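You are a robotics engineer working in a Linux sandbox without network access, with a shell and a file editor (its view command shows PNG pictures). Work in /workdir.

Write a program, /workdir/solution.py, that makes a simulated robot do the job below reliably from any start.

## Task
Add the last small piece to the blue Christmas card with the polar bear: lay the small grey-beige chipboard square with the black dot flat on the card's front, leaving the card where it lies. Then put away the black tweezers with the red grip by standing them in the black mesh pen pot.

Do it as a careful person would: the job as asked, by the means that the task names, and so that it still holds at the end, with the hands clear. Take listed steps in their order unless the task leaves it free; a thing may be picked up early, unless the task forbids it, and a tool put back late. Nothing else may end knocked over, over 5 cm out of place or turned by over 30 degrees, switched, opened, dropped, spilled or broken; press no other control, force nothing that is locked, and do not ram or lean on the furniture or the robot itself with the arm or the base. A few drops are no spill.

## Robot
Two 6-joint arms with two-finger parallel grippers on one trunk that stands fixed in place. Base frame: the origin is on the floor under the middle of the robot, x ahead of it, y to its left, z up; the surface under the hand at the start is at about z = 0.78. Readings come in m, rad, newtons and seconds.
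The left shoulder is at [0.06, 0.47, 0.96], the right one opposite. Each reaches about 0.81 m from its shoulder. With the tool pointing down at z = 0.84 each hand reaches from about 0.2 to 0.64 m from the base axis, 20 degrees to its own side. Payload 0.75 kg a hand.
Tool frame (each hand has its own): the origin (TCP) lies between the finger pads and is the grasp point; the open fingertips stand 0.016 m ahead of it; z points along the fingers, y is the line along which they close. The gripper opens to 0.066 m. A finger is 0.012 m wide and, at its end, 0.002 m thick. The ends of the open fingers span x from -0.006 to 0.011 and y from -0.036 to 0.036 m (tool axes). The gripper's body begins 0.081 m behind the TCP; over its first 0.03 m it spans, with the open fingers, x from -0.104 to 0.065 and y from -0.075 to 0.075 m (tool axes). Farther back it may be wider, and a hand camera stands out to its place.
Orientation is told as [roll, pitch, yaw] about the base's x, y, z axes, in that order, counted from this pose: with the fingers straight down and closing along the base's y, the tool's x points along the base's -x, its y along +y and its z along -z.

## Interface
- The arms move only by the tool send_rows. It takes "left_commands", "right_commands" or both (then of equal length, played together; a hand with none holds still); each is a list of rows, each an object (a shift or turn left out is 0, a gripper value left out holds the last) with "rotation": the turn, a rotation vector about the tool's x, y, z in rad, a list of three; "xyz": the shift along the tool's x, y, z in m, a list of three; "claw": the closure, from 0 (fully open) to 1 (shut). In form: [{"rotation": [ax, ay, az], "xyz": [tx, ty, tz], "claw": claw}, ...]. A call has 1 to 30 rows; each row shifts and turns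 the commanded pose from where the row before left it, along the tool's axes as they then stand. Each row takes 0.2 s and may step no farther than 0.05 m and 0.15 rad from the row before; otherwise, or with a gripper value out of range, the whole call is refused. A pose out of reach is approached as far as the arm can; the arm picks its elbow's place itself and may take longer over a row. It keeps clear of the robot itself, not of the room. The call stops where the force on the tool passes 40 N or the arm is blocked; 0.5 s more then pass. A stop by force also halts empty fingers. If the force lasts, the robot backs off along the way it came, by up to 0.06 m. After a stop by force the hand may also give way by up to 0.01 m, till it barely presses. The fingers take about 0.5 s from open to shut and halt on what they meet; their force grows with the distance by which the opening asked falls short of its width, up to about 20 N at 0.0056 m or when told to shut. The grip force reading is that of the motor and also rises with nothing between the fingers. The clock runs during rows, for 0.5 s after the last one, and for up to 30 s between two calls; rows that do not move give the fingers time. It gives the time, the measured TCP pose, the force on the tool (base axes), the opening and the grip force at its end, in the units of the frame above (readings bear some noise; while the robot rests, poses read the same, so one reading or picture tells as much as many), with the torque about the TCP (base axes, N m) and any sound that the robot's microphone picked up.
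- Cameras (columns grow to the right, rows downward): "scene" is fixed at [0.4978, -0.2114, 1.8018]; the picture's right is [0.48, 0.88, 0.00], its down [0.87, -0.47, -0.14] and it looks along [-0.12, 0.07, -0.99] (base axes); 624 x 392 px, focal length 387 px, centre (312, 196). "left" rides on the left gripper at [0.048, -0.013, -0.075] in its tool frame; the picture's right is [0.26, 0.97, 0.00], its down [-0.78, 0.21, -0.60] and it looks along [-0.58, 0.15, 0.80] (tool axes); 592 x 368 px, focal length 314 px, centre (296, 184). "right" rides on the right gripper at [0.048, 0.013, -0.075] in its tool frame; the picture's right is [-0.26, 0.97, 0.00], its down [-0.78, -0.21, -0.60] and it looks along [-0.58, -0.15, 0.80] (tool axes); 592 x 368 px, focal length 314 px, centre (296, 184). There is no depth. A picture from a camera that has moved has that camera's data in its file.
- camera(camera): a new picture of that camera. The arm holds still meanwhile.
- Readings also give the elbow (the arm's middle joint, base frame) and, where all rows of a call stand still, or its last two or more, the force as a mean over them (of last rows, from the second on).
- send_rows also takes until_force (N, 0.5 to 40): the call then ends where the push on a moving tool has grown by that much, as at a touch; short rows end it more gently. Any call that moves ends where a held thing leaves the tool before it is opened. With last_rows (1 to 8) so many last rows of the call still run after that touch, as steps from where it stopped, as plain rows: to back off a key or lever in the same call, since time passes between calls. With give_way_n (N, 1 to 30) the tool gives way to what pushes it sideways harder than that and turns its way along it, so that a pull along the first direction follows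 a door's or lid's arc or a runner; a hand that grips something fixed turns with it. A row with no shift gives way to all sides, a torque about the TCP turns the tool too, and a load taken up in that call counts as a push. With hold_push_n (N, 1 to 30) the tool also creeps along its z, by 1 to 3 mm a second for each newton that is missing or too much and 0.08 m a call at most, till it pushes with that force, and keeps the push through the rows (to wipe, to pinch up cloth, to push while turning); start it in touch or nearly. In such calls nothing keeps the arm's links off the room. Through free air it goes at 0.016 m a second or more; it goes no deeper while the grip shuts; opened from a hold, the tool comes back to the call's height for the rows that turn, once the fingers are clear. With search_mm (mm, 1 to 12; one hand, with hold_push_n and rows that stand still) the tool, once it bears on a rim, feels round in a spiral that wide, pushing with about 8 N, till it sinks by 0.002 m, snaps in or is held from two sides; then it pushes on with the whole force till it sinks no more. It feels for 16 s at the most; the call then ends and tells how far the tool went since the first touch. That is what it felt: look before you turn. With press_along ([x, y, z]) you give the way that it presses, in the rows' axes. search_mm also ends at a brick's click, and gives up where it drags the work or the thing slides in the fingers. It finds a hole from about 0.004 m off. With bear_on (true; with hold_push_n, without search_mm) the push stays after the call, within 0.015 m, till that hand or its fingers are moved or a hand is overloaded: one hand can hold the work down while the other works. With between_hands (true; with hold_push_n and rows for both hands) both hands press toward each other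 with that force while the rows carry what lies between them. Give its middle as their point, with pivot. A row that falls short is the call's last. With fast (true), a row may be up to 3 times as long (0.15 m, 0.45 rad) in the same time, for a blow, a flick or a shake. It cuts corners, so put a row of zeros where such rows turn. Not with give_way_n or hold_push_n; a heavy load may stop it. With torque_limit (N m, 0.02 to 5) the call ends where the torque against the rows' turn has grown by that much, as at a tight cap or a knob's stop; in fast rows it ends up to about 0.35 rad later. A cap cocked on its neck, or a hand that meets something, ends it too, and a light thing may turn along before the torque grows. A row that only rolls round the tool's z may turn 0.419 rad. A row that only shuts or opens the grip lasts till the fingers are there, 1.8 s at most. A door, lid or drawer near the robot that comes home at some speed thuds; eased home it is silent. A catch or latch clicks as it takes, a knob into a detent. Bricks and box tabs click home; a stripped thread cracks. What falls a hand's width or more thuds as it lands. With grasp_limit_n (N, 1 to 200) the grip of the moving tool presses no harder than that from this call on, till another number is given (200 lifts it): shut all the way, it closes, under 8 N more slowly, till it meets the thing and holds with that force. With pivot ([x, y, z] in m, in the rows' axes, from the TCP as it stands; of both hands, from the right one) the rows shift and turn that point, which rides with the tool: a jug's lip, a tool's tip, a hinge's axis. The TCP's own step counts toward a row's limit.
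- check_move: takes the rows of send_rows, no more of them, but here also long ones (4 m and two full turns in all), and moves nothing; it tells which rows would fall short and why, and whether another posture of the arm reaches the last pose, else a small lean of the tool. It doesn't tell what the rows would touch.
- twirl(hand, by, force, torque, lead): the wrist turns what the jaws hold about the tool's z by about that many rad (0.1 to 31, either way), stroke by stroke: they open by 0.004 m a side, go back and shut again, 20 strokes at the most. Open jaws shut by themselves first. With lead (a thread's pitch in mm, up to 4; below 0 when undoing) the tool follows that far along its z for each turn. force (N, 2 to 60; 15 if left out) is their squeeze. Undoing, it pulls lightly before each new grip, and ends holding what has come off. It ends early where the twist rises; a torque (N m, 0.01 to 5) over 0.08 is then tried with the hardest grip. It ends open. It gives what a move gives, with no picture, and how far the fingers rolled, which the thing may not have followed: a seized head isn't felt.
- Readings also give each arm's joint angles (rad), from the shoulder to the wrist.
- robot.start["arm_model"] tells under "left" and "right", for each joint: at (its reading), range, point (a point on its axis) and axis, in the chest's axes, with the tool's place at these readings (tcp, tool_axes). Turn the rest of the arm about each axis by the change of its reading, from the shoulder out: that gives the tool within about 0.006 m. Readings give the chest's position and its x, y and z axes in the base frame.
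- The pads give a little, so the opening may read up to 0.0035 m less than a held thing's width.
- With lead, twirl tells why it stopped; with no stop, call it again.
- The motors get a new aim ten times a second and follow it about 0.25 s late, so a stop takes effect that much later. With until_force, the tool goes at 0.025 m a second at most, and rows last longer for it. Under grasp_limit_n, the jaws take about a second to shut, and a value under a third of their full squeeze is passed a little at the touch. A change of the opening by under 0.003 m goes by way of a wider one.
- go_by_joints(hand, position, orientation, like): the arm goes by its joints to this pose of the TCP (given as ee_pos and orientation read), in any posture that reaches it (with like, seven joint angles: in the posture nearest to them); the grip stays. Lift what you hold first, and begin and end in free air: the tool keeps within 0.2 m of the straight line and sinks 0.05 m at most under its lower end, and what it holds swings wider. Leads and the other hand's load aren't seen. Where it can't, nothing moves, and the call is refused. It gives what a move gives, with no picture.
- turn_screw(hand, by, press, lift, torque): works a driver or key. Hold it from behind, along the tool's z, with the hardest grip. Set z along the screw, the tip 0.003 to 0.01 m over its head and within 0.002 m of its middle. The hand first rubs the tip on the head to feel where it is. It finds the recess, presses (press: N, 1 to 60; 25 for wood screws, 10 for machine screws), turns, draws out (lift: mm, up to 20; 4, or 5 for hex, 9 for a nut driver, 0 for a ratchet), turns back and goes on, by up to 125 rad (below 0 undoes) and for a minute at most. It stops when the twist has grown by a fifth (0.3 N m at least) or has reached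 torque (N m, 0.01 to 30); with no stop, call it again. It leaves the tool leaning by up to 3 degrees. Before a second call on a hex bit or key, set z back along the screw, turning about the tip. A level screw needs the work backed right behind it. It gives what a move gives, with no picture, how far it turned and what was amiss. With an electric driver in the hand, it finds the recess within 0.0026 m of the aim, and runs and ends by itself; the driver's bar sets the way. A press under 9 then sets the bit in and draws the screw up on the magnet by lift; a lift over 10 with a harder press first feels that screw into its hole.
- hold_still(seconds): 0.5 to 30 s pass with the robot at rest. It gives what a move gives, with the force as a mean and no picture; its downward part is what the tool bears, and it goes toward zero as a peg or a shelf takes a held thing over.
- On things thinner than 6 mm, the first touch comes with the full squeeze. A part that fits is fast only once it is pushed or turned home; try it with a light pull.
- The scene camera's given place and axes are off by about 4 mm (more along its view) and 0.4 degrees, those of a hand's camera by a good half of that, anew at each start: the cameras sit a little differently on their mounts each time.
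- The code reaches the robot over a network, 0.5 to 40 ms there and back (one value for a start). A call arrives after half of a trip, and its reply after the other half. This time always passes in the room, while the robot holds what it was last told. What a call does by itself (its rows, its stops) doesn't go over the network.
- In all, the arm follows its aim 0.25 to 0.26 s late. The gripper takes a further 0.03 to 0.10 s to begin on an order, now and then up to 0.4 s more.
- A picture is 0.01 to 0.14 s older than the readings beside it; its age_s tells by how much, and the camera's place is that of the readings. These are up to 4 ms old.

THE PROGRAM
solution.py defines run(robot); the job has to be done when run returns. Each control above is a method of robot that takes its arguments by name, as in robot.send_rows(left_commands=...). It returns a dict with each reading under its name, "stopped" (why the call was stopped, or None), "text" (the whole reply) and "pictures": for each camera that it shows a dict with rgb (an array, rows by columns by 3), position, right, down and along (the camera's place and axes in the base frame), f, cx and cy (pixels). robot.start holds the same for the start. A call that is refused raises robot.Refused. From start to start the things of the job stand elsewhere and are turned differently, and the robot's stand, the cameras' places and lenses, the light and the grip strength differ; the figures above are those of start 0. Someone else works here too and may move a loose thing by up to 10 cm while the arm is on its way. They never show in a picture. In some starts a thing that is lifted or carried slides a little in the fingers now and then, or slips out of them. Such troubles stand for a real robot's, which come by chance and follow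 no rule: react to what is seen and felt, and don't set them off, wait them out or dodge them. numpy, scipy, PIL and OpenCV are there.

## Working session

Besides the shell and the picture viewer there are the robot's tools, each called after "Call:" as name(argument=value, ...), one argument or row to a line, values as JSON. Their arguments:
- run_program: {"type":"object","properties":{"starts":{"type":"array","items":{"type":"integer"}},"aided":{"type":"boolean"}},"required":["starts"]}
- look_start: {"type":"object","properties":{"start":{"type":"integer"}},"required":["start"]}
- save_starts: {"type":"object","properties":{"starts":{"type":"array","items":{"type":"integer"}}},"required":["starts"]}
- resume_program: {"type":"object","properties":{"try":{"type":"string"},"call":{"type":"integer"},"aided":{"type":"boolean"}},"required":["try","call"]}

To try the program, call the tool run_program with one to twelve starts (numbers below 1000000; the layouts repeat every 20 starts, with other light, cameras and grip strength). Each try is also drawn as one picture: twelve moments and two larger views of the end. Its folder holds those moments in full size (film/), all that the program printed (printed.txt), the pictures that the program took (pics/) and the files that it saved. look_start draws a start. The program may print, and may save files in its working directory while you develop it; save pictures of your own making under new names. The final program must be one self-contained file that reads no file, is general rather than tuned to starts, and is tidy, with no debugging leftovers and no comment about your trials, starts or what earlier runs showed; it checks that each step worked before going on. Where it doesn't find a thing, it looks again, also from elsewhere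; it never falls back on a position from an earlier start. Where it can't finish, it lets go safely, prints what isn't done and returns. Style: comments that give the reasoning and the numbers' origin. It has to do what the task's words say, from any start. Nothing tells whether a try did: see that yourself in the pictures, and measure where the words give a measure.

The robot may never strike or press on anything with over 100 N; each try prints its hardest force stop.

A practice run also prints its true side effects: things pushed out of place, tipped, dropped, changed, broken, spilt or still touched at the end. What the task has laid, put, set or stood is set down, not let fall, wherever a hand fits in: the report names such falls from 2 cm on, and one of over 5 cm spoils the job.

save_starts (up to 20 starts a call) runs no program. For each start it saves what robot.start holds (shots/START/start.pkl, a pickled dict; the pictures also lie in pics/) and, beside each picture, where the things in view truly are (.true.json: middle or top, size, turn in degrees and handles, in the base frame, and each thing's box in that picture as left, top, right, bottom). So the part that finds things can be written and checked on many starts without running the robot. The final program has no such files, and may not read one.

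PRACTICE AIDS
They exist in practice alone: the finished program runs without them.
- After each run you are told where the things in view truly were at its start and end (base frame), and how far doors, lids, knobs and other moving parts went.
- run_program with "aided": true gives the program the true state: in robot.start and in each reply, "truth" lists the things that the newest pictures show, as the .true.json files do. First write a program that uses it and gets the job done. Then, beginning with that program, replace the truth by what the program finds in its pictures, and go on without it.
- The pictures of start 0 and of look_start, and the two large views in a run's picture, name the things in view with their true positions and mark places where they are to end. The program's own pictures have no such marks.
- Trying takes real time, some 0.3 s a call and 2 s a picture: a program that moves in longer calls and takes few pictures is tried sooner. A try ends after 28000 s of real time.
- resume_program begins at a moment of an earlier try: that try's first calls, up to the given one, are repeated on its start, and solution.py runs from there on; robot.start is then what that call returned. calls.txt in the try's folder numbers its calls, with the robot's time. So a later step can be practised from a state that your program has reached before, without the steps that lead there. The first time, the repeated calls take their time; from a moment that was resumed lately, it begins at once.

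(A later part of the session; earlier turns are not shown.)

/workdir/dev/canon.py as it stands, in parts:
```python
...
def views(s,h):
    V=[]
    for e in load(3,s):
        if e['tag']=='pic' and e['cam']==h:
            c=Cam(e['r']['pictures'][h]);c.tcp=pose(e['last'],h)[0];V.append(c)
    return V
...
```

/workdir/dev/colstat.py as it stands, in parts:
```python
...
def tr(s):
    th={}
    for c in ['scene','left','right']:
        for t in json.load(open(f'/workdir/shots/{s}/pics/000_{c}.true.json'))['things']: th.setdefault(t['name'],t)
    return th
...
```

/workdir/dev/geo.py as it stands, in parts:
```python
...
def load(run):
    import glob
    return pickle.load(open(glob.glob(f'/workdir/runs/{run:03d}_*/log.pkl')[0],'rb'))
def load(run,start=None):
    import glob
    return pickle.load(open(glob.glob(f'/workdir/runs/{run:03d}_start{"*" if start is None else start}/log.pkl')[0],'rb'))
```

View /tmp/a.png

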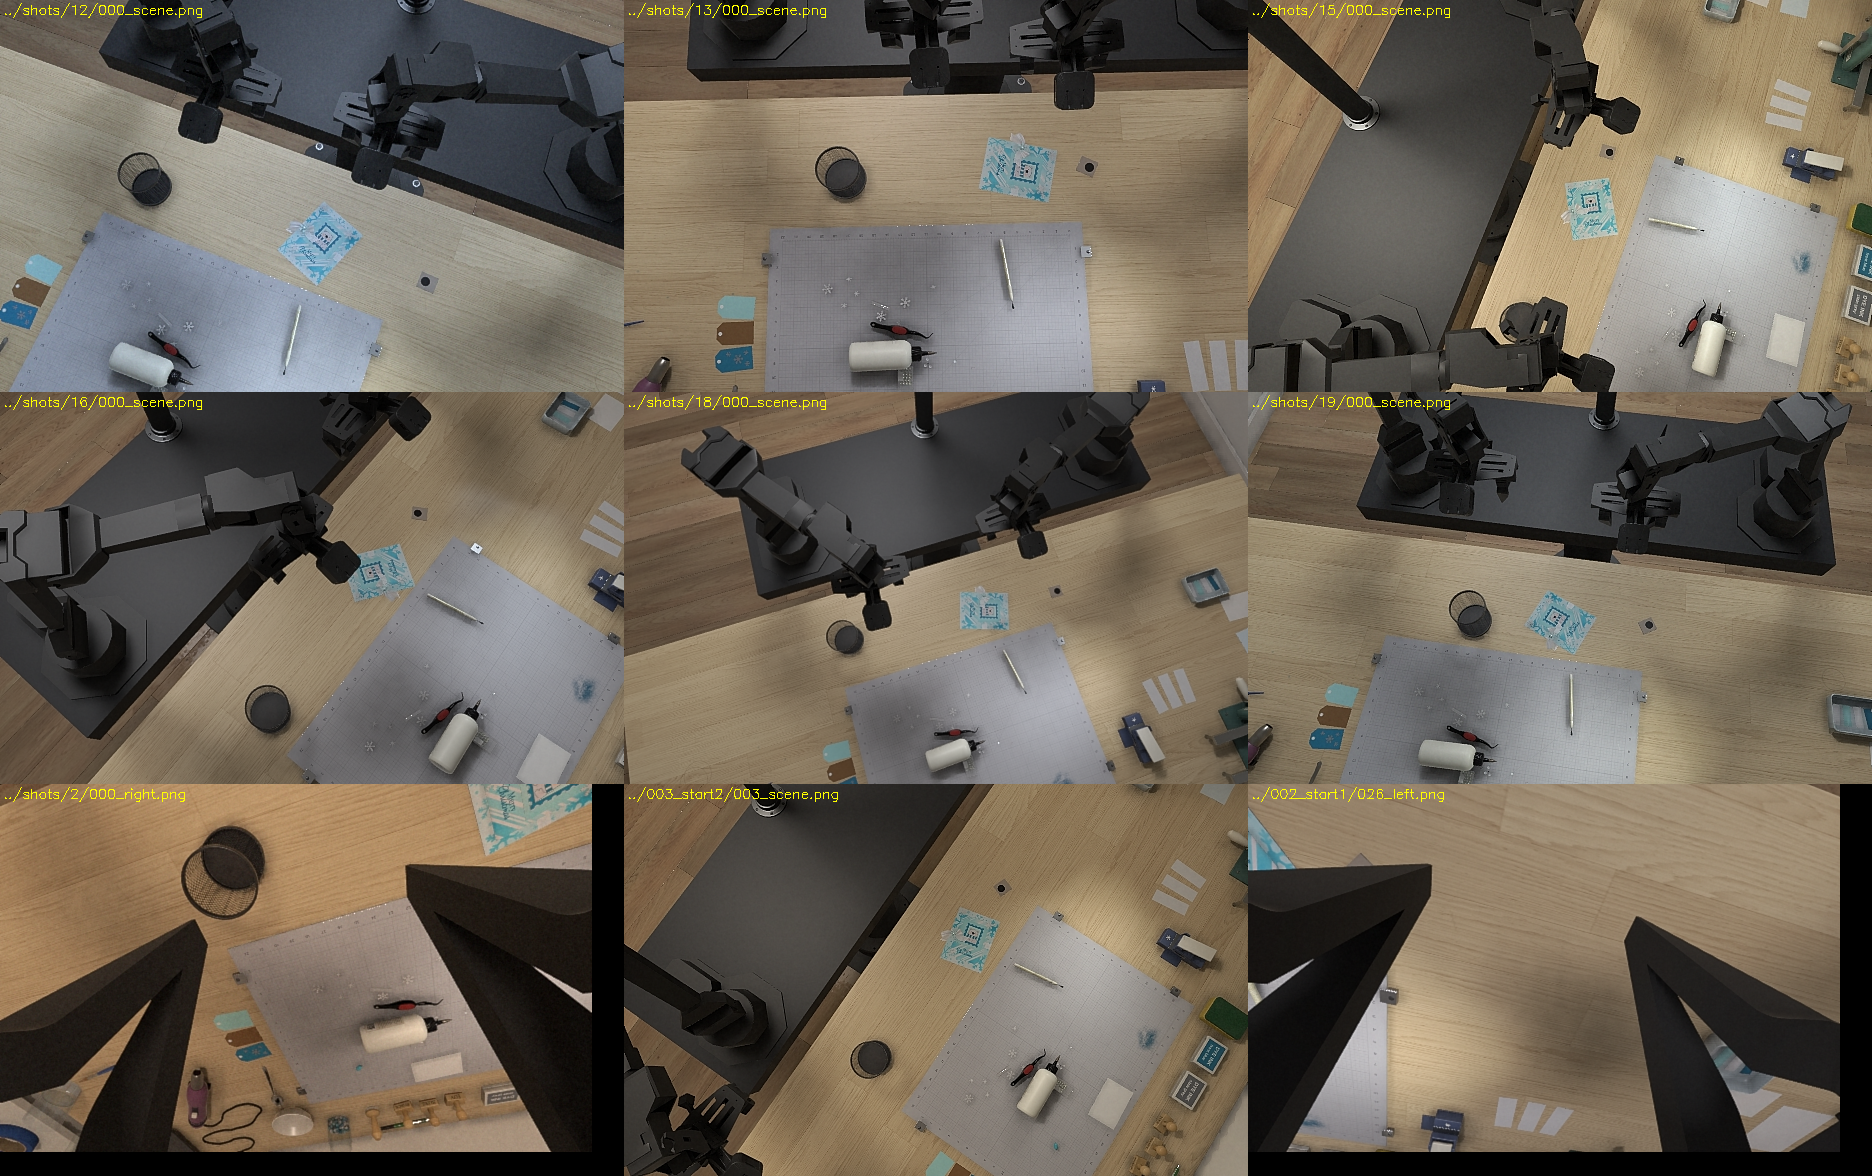

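```bash
mkdir -p /workdir/src; cd /workdir/src; cat > a_head.py <<'EOF'
"""Lay the chipboard square on the Christmas card, then stand the tweezers in the pen pot.

The fixed camera tells roughly where things are. The arm's readings are degrees off, so
before a grasp the hand finds its true tilt and height from two pictures of the table's
texture, and from then on it steers by its own camera. Each thing is looked at again just
before it is touched, and each step is checked and, if need be, done again.

Lengths are in metres and angles in radians, in the base frame unless told otherwise.
"""
import copy
from collections import namedtuple

import cv2
import numpy as np
from scipy.ndimage import gaussian_filter1d
from scipy.optimize import least_squares
from scipy.spatial.transform import Rotation

DEG = np.pi / 180
UP = np.array([0.0, 0.0, 1.0])

# The room. The table's height is given; the cutting mat on it is 6 mm thick.
TABLE_Z = 0.780
MAT_Z = 0.786
# Middle and half size of the part of the table that the arms can get to.
WORK_MIDDLE = (0.54, -0.05)
WORK_HALF = (0.32, 0.58)

# The things' shapes, measured in rectified close-up pictures.
SQUARE_HALF = np.array([0.0165, 0.018])
SQUARE_TOP = 0.001
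DOT_PLACE = np.array([0.0, 0.0045, 0.0])    # from the square's middle
DOT_RADIUS = 0.009
CARD_HALF = np.array([0.0695, 0.0535])      # the card's x runs from its fold to the greeting
CARD_TOP = 0.005                            # its raised middle panel
STAMP_X = -0.0125                           # the dark blue frame round the bear
STAMP_HALF = np.array([0.0235, 0.0195])
# The ribbon bow reaches to (-3, -9) mm on the card; here the square lies flat beside it.
LAY_PLACE = np.array([-0.014, 0.011, 0.0])
# Along the tweezers, from the middle of the red pad toward the points.
TAIL_X, RIVET_X, WAIST_X, POINTS_X = -0.061, -0.054, -0.031, 0.059
PAD_HALF = np.array([0.0145, 0.007])
PAD_TOP = 0.009
POT_RADIUS = 0.039                          # middle of the rim's wire
POT_FOOT_RADIUS = 0.035
POT_HEIGHT = 0.098
POT_FLOOR = 0.003

# The hand, in tool axes, with y counted outward from a finger's inner face: the two corners
# of a fingertip and the edges that run back from them, triangulated with the hand's camera.
TIP_NEAR = np.array([0.0092, 0.0, 0.016])
TIP_FAR = np.array([-0.0012, 0.0, 0.016])
EDGE_NEAR = np.array([0.178, 0.507, -1.0])
EDGE_FAR = np.array([-0.359, 0.098, -1.0])
FULL_OPENING = 0.066

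# A thing's middle at the height of the surface that it lies on, and its turn about z.
Thing = namedtuple("Thing", "place yaw")


class Setback(Exception):
    """A step did not go as it should; the message tells what was seen or felt."""


# ---------------------------------------------------------------- geometry

def rotation(vector):
    return Rotation.from_rotvec(vector).as_matrix()


def rotation_vector(matrix):
    return Rotation.from_matrix(matrix).as_rotvec()


def heading(angle):
    """Level unit vectors at these angles from the x axis."""
    return np.stack([np.cos(angle), np.sin(angle), np.zeros_like(angle)], -1)


def circle(count):
    return heading(np.linspace(0, 2 * np.pi, count, endpoint=False))


def wrapped(angle, period=2 * np.pi):
    return (angle + period / 2) % period - period / 2


def level_distance(a, b):
    return np.linalg.norm((np.asarray(a) - b)[..., :2], axis=-1)


def on_thing(thing, points):
    """Points given in a thing's own axes, in the base frame."""
    return thing.place + np.asarray(points) @ rotation(UP * thing.yaw).T


def rectangle(half, count):
    """Points along a rectangle's sides, clear of its corners, and their outward normals."""
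    normals = np.repeat(circle(4), count, axis=0)
    along = np.tile(np.linspace(-0.8, 0.8, count), 4)[:, None] * np.cross(UP, normals)
    return (normals + along) * [*half, 0], normals


def hand_axes(yaw, pitch=0.0, roll=0.0):
    """Tool axes with the fingers down, then swung toward yaw by pitch and to its left by roll."""
    return Rotation.from_euler("ZXY", [yaw, roll, -pitch]).as_matrix() @ np.diag([-1.0, 1.0, -1.0])


EOF
cat > b_see.py <<'EOF'
# ---------------------------------------------------------------- pictures

LIGHT, RED, YELLOW = range(3)


def tones_of(rgb):
    """Log brightness, red over green and green over blue: light and colour cast only shift them."""
    red, green, blue = np.moveaxis(np.log(np.asarray(rgb, np.float32) + 4), -1, 0)
    return np.dstack([(red + green + blue) / 3, red - green, green - blue])


def sample(image, pixels):
    """The image's values at these (column, row) places; NaN outside it."""
    places = np.clip(pixels, -9, 9999).astype(np.float32).reshape(-1, pixels.shape[-2], 2)
    values = cv2.remap(image, places, None, cv2.INTER_LINEAR, borderValue=(np.nan,) * 3)
    return values.reshape(pixels.shape[:-1] + image.shape[2:])


def capped(values, cap):
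    """Evidence from -1 to 1; what is hidden counts neither for nor against."""
    return np.nan_to_num(np.clip(values / cap, -1, 1))


class View:
    """A picture with its camera. Tones are told relative to the table's wood; hidden is NaN.

    On that scale the mat is about (0.1, -0.10, -0.23), the card (0.1, -0.28, -0.23), the red
    pad (-1.0, 0.85, -0.17), and black things are below -0.8 in light.
    """

    def __init__(self, picture, wood=0.0):
        self.tones = tones_of(picture["rgb"]) - np.float32(wood)
        self.position = np.array(picture["position"], float)
        axes = np.column_stack([picture["right"], picture["down"], picture["along"]])
        self.axes = Rotation.from_matrix(axes).as_matrix()
        self.focal = picture["f"]
        self.centre = np.array([picture["cx"], picture["cy"]]) - 0.5

    def project(self, points):
        local = (points - self.position) @ self.axes
        return self.centre + self.focal * local[..., :2] / np.maximum(local[..., 2:], 1e-4)

    def rays(self, pixels):
        return (pixels - self.centre) / self.focal @ self.axes[:, :2].T + self.axes[:, 2]

    def on_level(self, pixels, z):
        rays = self.rays(pixels)
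        return self.position + rays * (z - self.position[2]) / rays[..., 2:]

    def at(self, points):
        return sample(self.tones, self.project(points))

    def plan(self, z, step, middle=WORK_MIDDLE, half=WORK_HALF):
        """A level grid of points and their tones: the picture as if seen from straight above."""
        xs, ys = (m + np.arange(-h, h, step) for m, h in zip(middle, np.broadcast_to(half, 2)))
        points = np.stack(np.meshgrid(xs, ys, z, indexing="ij"), -1)[:, :, 0]
        return points, self.at(points)

    def moved(self, pivot, turn, shift):
        other = copy.copy(self)
        other.axes = turn @ self.axes
        other.position = pivot + turn @ (self.position - pivot) + shift
        return other


def wood_tone(picture):
    """The table's tone in this camera: the yellower of the bright pixels on the work area."""
    tones = View(picture).plan(TABLE_Z, 0.005)[1].reshape(-1, 3)
    tones = tones[tones[:, LIGHT] > np.nanpercentile(tones[:, LIGHT], 90) - 0.6]
    return np.median(tones[tones[:, YELLOW] > np.percentile(tones[:, YELLOW], 92) - 0.1], axis=0)


def is_wood(tones):
    return (np.abs(tones) < [0.8, 0.1, 0.11]).all(-1)


def is_mat(tones):
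    return (np.abs(tones - [0, -0.10, -0.23]) < [0.7, 0.08, 0.1]).all(-1)


def surface_under(view, place, radius):
    """The height of the table or of the mat, whichever shows more of round this place."""
    tones = view.plan(TABLE_Z, 0.003, place, radius)[1]
    return MAT_Z if is_mat(tones).sum() > 2 * is_wood(tones).sum() else TABLE_Z


def set_on_surface(view, point, top, radius):
    """The foot of a thing whose top, this high above its surface, shows where the point does."""
    z = surface_under(view, point, radius)
    return view.on_level(view.project(point), z + top) - UP * top


def ring_steps(image, inner, outer, count):
    """Round each cell of a plan, by direction: how the value rises from one radius to the other."""
    def shifted(offset):
        matrix = np.float32([[1, 0, -offset[1]], [0, 1, -offset[0]]])
        return cv2.warpAffine(image, matrix, image.shape[::-1], borderValue=np.nan)
    return np.array([shifted(way * outer) - shifted(way * inner) for way in circle(count)])


def peak(score):
    return np.unravel_index(np.argmax(score), score.shape)


def fit_outline(image, outline, guess, spread):
    """Fit outline(parameters) = (pixels, pixels just outside them) to edges where the image rises.

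    Gives the parameters and the share of the outline that lies within a pixel of such an edge.
    """
    found = guess = np.array(guess, float)
    for reach in (8, 4, 3):
        pixels, outside = outline(found)
        normals = (outside - pixels) / np.linalg.norm(outside - pixels, axis=1, keepdims=True)
        steps = np.arange(-reach - 2, reach + 2.05, 0.1)
        profiles = sample(image, pixels[:, None] + normals[:, None] * steps[:, None])
        slopes = gaussian_filter1d(profiles, 8, axis=1, order=1, truncate=2.5)[:, 20:-20]
        slopes = np.nan_to_num(slopes)
        seen = slopes.max(1) > 0
        edges = pixels + normals * steps[20 + slopes.argmax(1), None]

        def misses(parameters):
            return ((outline(parameters)[0] - edges) * normals).sum(1)[seen]

        found = least_squares(lambda x: np.r_[misses(x), 0.5 * (x - guess) / spread], found,
                              loss="soft_l1", f_scale=0.5, x_scale=spread).x
    return found, np.sum(np.abs(misses(found)) < 1) / len(pixels)


# ---------------------------------------------------------------- finding the things

def find_square(view):
    """A black disc with light all round it, on a board that differs in hue from what it lies on."""
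    step = 0.0015
    points, tones = view.plan(TABLE_Z + SQUARE_TOP, step)
    light = cv2.blur(tones[..., LIGHT], (2, 2))
    score = np.sort(np.nan_to_num(ring_steps(light, 0.0055 / step, 0.0125 / step, 12)), axis=0)[1]
    for _ in range(4):
        dot = points[peak(score)]
        if score.max() < 0.55:
            break
        score[level_distance(points, dot) < 0.02] = 0
        square = board_round(view, set_on_surface(view, dot, SQUARE_TOP, 0.05))
        if square:
            return square
    return None


def board_round(view, dot):
    """The square whose dot is here, or None if no such board shows round it."""
    top = UP * SQUARE_TOP
    ring = view.at(dot + top + circle(24) * 0.012)
    if np.isnan(ring).mean() > 0.5:
        return None
    board = np.nanmedian(ring, axis=0)
    if not (abs(board[RED] + 0.02) < 0.1 and -0.25 < board[YELLOW] < -0.04):
        return None
    unlike = np.minimum(np.linalg.norm(cv2.blur(view.tones, (2, 2), anchor=(0, 0))[..., 1:] - board[1:], axis=-1), 0.15)
    unlike = cv2.blur(unlike, (2, 2))
    sides, normals = rectangle(SQUARE_HALF, 10)

    def outline(x, margin=0.0):
        thing = Thing(dot + top + [x[0], x[1], 0], x[2])
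        return [view.project(on_thing(thing, (sides - DOT_PLACE) * x[3] + normals * out))
                for out in (-margin, 0.002)]

    def contrast(yaw):
        inside, outside = outline([0, 0, yaw, 1], 0.002)
        return capped(sample(unlike, outside) - sample(unlike, inside), 0.1).mean()

    yaw = max(np.arange(0, 360, 4) * DEG, key=contrast)
    x, _ = fit_outline(unlike, outline, [0, 0, yaw, 1], np.array([0.001, 0.001, 0.05, 0.03]))
    if contrast(yaw) < 0.15:
        return None
    return Thing(on_thing(Thing(dot + [x[0], x[1], 0], x[2]), -DOT_PLACE * x[3]), x[2])


def find_card(view, middle=WORK_MIDDLE, half=WORK_HALF):
    """A blue rectangle of the card's size; the frame round the bear tells its top from its foot."""
    step = 0.002
    points, tones = view.plan(TABLE_Z + CARD_TOP, step, middle, half)
    bright = tones[..., LIGHT] > -0.7
    blue = bright & (tones[..., RED] < -0.18)
    evidence = np.float32(blue - 1.0 * is_wood(tones) - 0.2 * is_mat(tones))
    deep = np.float32(capped(np.minimum(tones[..., RED] + 0.3, 0), -0.4) * blue)
    cells = np.mgrid[-45:46, -45:46].transpose(1, 2, 0) * step
    best, card = -np.inf, None
    for yaw in np.arange(0, 360, 4) * DEG:
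        local = cells @ rotation(UP * yaw)[:2, :2]
        edge = (np.abs(local) - CARD_HALF).max(-1)
        frame = np.abs((np.abs(local - [STAMP_X, 0]) - STAMP_HALF).max(-1))
        score = cv2.filter2D(evidence, -1, np.float32(edge < 0), borderType=cv2.BORDER_CONSTANT)
        score += cv2.filter2D(deep, -1, np.float32(3 * (frame < 0.003) - (frame < 0.009)))
        if score.max() > best:
            best, card = score.max(), Thing(points[peak(score)], yaw)
    # A quarter of the card has to show; the other blue things on the table are smaller.
    if best * step ** 2 < CARD_HALF.prod():
        return None
    return Thing(set_on_surface(view, card.place, CARD_TOP, 0.1), card.yaw)


def find_pot(view, middle=WORK_MIDDLE, half=WORK_HALF, least=0.45):
    """A thin dark ring at the rim's height straight above a dark disc on the table."""
    step = 0.002
    points, low = view.plan(TABLE_Z + POT_FLOOR, step, middle, half)
    high = view.plan(TABLE_Z + POT_HEIGHT - 0.001, step, middle, half)[1]
    rim = ring_steps(high[..., LIGHT], POT_RADIUS / step, POT_RADIUS / step + 3, 36)
    foot = ring_steps(low[..., LIGHT], POT_FOOT_RADIUS / step - 2, POT_FOOT_RADIUS / step + 5, 36)
    score = (2 * capped(rim, 0.9).mean(0) + capped(foot, 0.4).mean(0)) / 3
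    if score.max() < least:
        return None
    return Thing(points[peak(score)] - UP * POT_FLOOR, 0.0)


def is_pad(tones):
    return (tones[..., RED] > 0.45) & (tones[..., YELLOW] < 0.05) & (tones[..., LIGHT] > -1.7)


def find_tweezers(view):
    """Lying tweezers: a red oval with a narrow black handle, which ends in a bright rivet.

    The place is that of the pad's middle, and the yaw is toward the points.
    """
    step = 0.001
    points, tones = view.plan(MAT_Z + PAD_TOP, step)
    count, labels, stats, _ = cv2.connectedComponentsWithStats(np.uint8(is_pad(tones)))
    shares = stats[:, cv2.CC_STAT_AREA] * step ** 2 / (np.pi * PAD_HALF.prod())
    yaws = np.arange(360) * DEG
    along, across = heading(yaws)[:, None], heading(yaws + np.pi / 2)[:, None]
    best, found = 0.4, None
    for label in range(1, count):
        if not 0.45 < shares[label] < 1.7:
            continue
        pad = set_on_surface(view, points[labels == label].mean(0), PAD_TOP, 0.04)
        handle = pad + UP * PAD_TOP + along * np.linspace(-0.05, -0.02, 12)[:, None]
        light = [view.at(handle + across * side)[..., LIGHT] for side in (-0.011, -0.002, 0.002, 0.011)]
        score = (capped(light[0] - light[1], 1.0) + capped(light[3] - light[2], 1.0)).mean(1) / 2
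        score = gaussian_filter1d(score, 3, mode="wrap")
        if score.max() > best:
            best, found = score.max(), Thing(pad, yaws[score.argmax()])
    rivet = find_rivet(view, found) if found else None
    if rivet is None:
        return found
    return Thing(found.place, np.arctan2(*(found.place - rivet)[1::-1]))


def find_rivet(view, tweezers):
    """The bright spot 4.5 mm across in the black tail, if it shows within 1 cm of its place."""
    step = 0.0003
    guess = on_thing(tweezers, [RIVET_X, 0, PAD_TOP - 0.0005])
    points, tones = view.plan(guess[2], step, guess, 0.014)
    light = cv2.GaussianBlur(tones[..., LIGHT], (0, 0), 1.5)
    score = np.nan_to_num(-ring_steps(light, 0.001 / step, 0.0035 / step, 12)).min(0)
    return points[score > 0.8 * score.max()].mean(0) if score.max() > 0.4 else None


# ---------------------------------------------------------------- the hand's true pose

def texture(view, place, step):
    """A plan of the fine grain of the surface round this place, and where it is bare."""
    points, tones = view.plan(place[2], step, place, 0.13)
    bare = (is_mat if place[2] > (TABLE_Z + MAT_Z) / 2 else is_wood)(cv2.GaussianBlur(tones, (3, 3), 0))
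    bare = cv2.erode(np.float32(bare), np.ones((7, 7)))
    light = np.nan_to_num(tones[..., LIGHT])
    shade = cv2.GaussianBlur(light * bare, (0, 0), 3) / (cv2.GaussianBlur(bare, (0, 0), 3) + 1e-6)
    return points, (cv2.GaussianBlur(light, (0, 0), 0.8) - shade) * bare, bare


def match_texture(first, second, place, reach):
    """Pixels in two views that show the same patch, each pair with a weight by direction.

    Wood grain fixes a patch across the grain far better than along it, hence the weights.
    """
    step, half = 0.0005, 16
    points, grain_a, bare_a = texture(first, place, step)
    _, grain_b, bare_b = texture(second, place, step)
    usable = cv2.blur(bare_a * bare_b, (2 * half + 1,) * 2) > 0.88
    wide = half + reach
    pairs = []
    for i in range(wide, len(points) - wide, 14):
        for j in range(wide, len(points) - wide, 14):
            if not usable[i, j]:
                continue
            score = cv2.matchTemplate(grain_b[i - wide:i + wide + 1, j - wide:j + wide + 1],
                                      grain_a[i - half:i + half + 1, j - half:j + half + 1],
                                      cv2.TM_CCOEFF_NORMED)
            u, v = peak(score)
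            if score[u, v] < 0.5 or min(u, v) == 0 or max(u, v) == 2 * reach:
                continue
            # A paraboloid through the peak and its neighbours gives the fraction of a cell.
            s = score[u - 1:u + 2, v - 1:v + 2].astype(float)
            mixed = (s[0, 2] + s[2, 0] - s[0, 0] - s[2, 2]) / 4
            bend = [[2 * s[1, 1] - s[0, 1] - s[2, 1], mixed], [mixed, 2 * s[1, 1] - s[1, 0] - s[1, 2]]]
            sharpness, ways = np.linalg.eigh(bend)
            if sharpness[0] < 1e-4:
                continue
            fraction = np.linalg.solve(bend, [s[2, 1] - s[0, 1], s[1, 2] - s[1, 0]]) / 2
            if np.abs(fraction).max() < 1.5:
                shift = np.r_[(fraction + [u, v] - reach) * step, 0]
                pairs.append((first.project(points[i, j]), second.project(points[i, j] + shift),
                              (ways * np.sqrt(sharpness / sharpness[1])).T))
    if len(pairs) < 25:
        raise Setback("too little of the table's texture shows to level the hand")
    return map(np.array, zip(*pairs))


def level_error(views, pivots, place):
    """The turn and rise of the hand that make two views of the surface at this place agree."""
    # Unknowns and their likely sizes: the turn (the 2 to 6 degrees given), the rise, and the
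    # far smaller turn and shift by which the error changes from one view to the other.
    spread = np.r_[[4 * DEG] * 3, 0.006, [0.25 * DEG] * 3, [0.0006] * 3]

    def corrected(x):
        return (views[0].moved(pivots[0], rotation(x[:3] + x[4:7]), UP * x[3] + x[7:]),
                views[1].moved(pivots[1], rotation(x[:3]), UP * x[3]))

    x = np.zeros(10)
    for reach, tolerances in ((14, (2e-3, 1e-3, 4e-4, 2e-4)), (4, (3e-4, 1.5e-4, 1e-4))):
        pixels_a, pixels_b, weights = match_texture(*corrected(x), place, reach)

        def misses(x):
            a, b = corrected(x)
            apart = a.on_level(pixels_a, place[2]) - b.on_level(pixels_b, place[2])
            return np.einsum("nij,nj->ni", weights, apart[:, :2])

        # Narrowing the tolerance sheds false matches and things that stand above the surface.
        for tolerance in tolerances:
            trust = tolerance / (tolerance ** 2 + (misses(x) ** 2).sum(1, keepdims=True))
            x = least_squares(lambda x: np.r_[(misses(x) * trust).ravel(), x / spread], x,
                              x_scale=spread).x
    if np.mean(np.linalg.norm(misses(x), axis=1) < 0.0003) < 0.4:
        raise Setback("two pictures of the table do not agree")
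    return rotation(x[:3]), x[3]


EOF
cat > ../dev/tsee.py <<'EOF'
import sys,time,pickle;sys.path.insert(0,'/workdir/dev')
from colstat import tr
exec(open('/workdir/src/a_head.py').read()+open('/workdir/src/b_see.py').read())
np.set_printoptions(suppress=True,linewidth=200)
import glob
for s in sorted(int(x.split('/')[-1]) for x in glob.glob('/workdir/shots/*')):
    if len(sys.argv)>1 and s<int(sys.argv[1]): continue
    d=pickle.load(open(f'/workdir/shots/{s}/start.pkl','rb'));T=tr(s);p=d['pictures']['scene']
    v=View(p,wood_tone(p));out=[];t=time.time()
    for n,f in (('chipboard square',find_square),('card front',find_card),('pen pot',find_pot),('tweezers',find_tweezers)):
        r=f(v);q=T[n];yaw=q['yaw']*DEG if 'yaw' in q else np.arctan2(q['axis'][1],q['axis'][0])+np.pi/2
        out.append('%-4s'%n[:4]+(' NONE             ' if r is None else '%4.0f%4.0f z%d %4.0fd'%(*((r.place-q['centre'])[:2]*1e3),round(r.place[2]*1e3)-780,wrapped(r.yaw-yaw)/DEG*(n!='pen pot'))))
    print('%3d'%s,' | '.join(out),'%.1fs'%(time.time()-t))
EOF
python3 ../dev/tsee.py
```

```text
  0 chip   3  -7 z0   -1d | card   6  -6 z0    1d | pen    6  -4 z0    0d | twee   2  -9 z6  175d 2.5s
  1 chip   4   4 z0    1d | card   4   5 z0    1d | pen    5   0 z0   -0d | twee   6  -3 z6  175d 2.4s
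  2 chip   7  -1 z0   -4d | card   8  -4 z0    1d | pen    5  -4 z0    0d | twee   7  -8 z6  175d 2.3s
  3 chip   4   2 z0    3d | card   4   3 z0   -2d | pen    5   5 z0    0d | twee   1  -3 z6  175d 2.2s
  4 chip  -2  -1 z0    2d | card  -1  -1 z0    1d | pen   -4  -5 z0    0d | twee  -3  -9 z6  177d 2.5s
  5 chip  11   4 z0   -1d | card  14   3 z0    1d | pen   11   7 z0    0d | twee  10  -0 z6  175d 1.8s
  6 chip  -5  -4 z0    9d | card  -6  -4 z0    0d | pen   -6  -8 z0    0d | twee  -3 -10 z6  175d 1.9s
  7 chip   3   2 z0    3d | card   3   1 z0    0d | pen    0   3 z0    0d | twee  -0  -4 z6  175d 1.9s
  8 chip  -4   1 z0    4d | card  -5  -1 z0   -1d | pen   -3   0 z0    0d | twee  -4  -4 z6  175d 1.9s
  9 chip   6  -1 z0   -0d | card  11   2 z0    2d | pen   11   4 z0   -0d | twee   6  -0 z6  176d 1.9s
 10 chip   1   6 z0   -1d | card   1   3 z0    1d | pen    0   3 z0    0d | twee   1  -1 z6  175d 2.0s
 11 chip  -0  -8 z0   -2d | card   1  -7 z0    0d | pen   -1  -7 z0    0d | twee  -2 -14 z6  175d 2.0s
 12 chip  -0  -4 z0   -0d | card   5  -2 z0    2d | pen    4  -3 z0    0d | twee   2  -6 z6  176d 2.1s
 13 chip   1  -2 z0    1d | card   3  -4 z0   -1d | pen    3   1 z0   -0d | twee  -1  -3 z6  176d 1.9s
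 14 chip   3  -9 z0    1d | card   3  -8 z0   -1d | pen    3  -4 z0    0d | twee   1 -10 z6  175d 2.2s
 15 chip NONE              | card   4  -3 z0   -2d | pen    3   2 z0    0d | twee  -0  -5 z6  175d 2.4s
 16 chip NONE              | card   1   2 z0   -2d | pen    1   1 z0   -0d | twee  -1  -3 z6  176d 2.4s
 17 chip   1   9 z0   -4d | card   1   9 z0   -2d | pen    3   7 z0    0d | twee   3   2 z6  175d 2.3s
 18 chip   9  -8 z0   -2d | card   9 -10 z0    1d | pen    5  -6 z0    0d | twee   7 -13 z6  174d 1.9s
 19 chip  -9   2 z0   -2d | card  -7   4 z0    1d | pen   -5   1 z0   -0d | twee  -8  -1 z6  176d 2.2s
```

```bash
cd /workdir/dev; cat > t1.py <<'EOF'
import sys,time,pickle;sys.path.insert(0,'/workdir/dev')
from colstat import tr
exec(open('/workdir/src/a_head.py').read()+open('/workdir/src/b_see.py').read().replace("    if not (abs(board[RED]","    print('   dot',dot.round(3),board.round(2),end=' ')\n    if not (abs(board[RED]").replace("    if contrast(yaw) < 0.15","    print('contrast %.2f'%contrast(yaw),end=' ')\n    if contrast(yaw) < 0.15").replace("        if score.max() < 0.55","        print('score %.2f'%score.max(),end=' ')\n        if score.max() < 0.55"))
for s in range(20):
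    d=pickle.load(open(f'/workdir/shots/{s}/start.pkl','rb'));p=d['pictures']['scene']
    print(s,end=' ');find_square(View(p,wood_tone(p)));print()
EOF
python3 t1.py
```

```text
0 score 1.43    dot [ 0.381 -0.012  0.78 ] [-0.04 -0.04 -0.13] contrast 0.41 
1 score 1.08    dot [0.412 0.151 0.78 ] [-0.13 -0.04 -0.13] contrast 0.52 
2 score 1.70    dot [0.397 0.151 0.78 ] [-0.11 -0.05 -0.14] contrast 0.37 
3 score 1.28    dot [0.388 0.055 0.78 ] [-0.07 -0.05 -0.14] contrast 0.42 
4 score 1.39    dot [0.4   0.178 0.78 ] [-0.07 -0.04 -0.13] contrast 0.43 
5 score 0.83    dot [0.399 0.222 0.78 ] [-0.04 -0.05 -0.14] contrast 0.41 
6 score 1.39    dot [0.378 0.219 0.78 ] [-0.12 -0.04 -0.13] contrast 0.40 
7 score 0.97    dot [0.418 0.151 0.78 ] [-0.08 -0.04 -0.14] contrast 0.40 
8 score 1.39    dot [0.396 0.111 0.78 ] [-0.08 -0.03 -0.12] contrast 0.37 
9 score 0.85    dot [0.376 0.211 0.78 ] [-0.07 -0.04 -0.14] contrast 0.59 
10 score 1.41    dot [0.375 0.264 0.78 ] [-0.06 -0.04 -0.13] contrast 0.47 
11 score 1.25    dot [0.369 0.19  0.78 ] [-0.1  -0.04 -0.13] contrast 0.46 
12 score 1.18    dot [0.388 0.217 0.78 ] [-0.1  -0.03 -0.11] contrast 0.50 
13 score 1.45    dot [0.382 0.187 0.78 ] [-0.1  -0.04 -0.13] contrast 0.57 
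14 score 1.67    dot [0.384 0.187 0.78 ] [-0.05 -0.05 -0.13] contrast 0.46 
15 score 0.00 
16 score 0.57    dot [0.247 0.048 0.78 ] [-0.12 -0.   -0.02] score 0.40 
17 score 1.36    dot [0.385 0.172 0.78 ] [-0.11 -0.03 -0.12] contrast 0.39 
18 score 1.43    dot [0.418 0.208 0.78 ] [-0.11 -0.03 -0.13] contrast 0.43 
19 score 1.09    dot [0.367 0.175 0.78 ] [-0.07 -0.05 -0.14] contrast 0.47 
```

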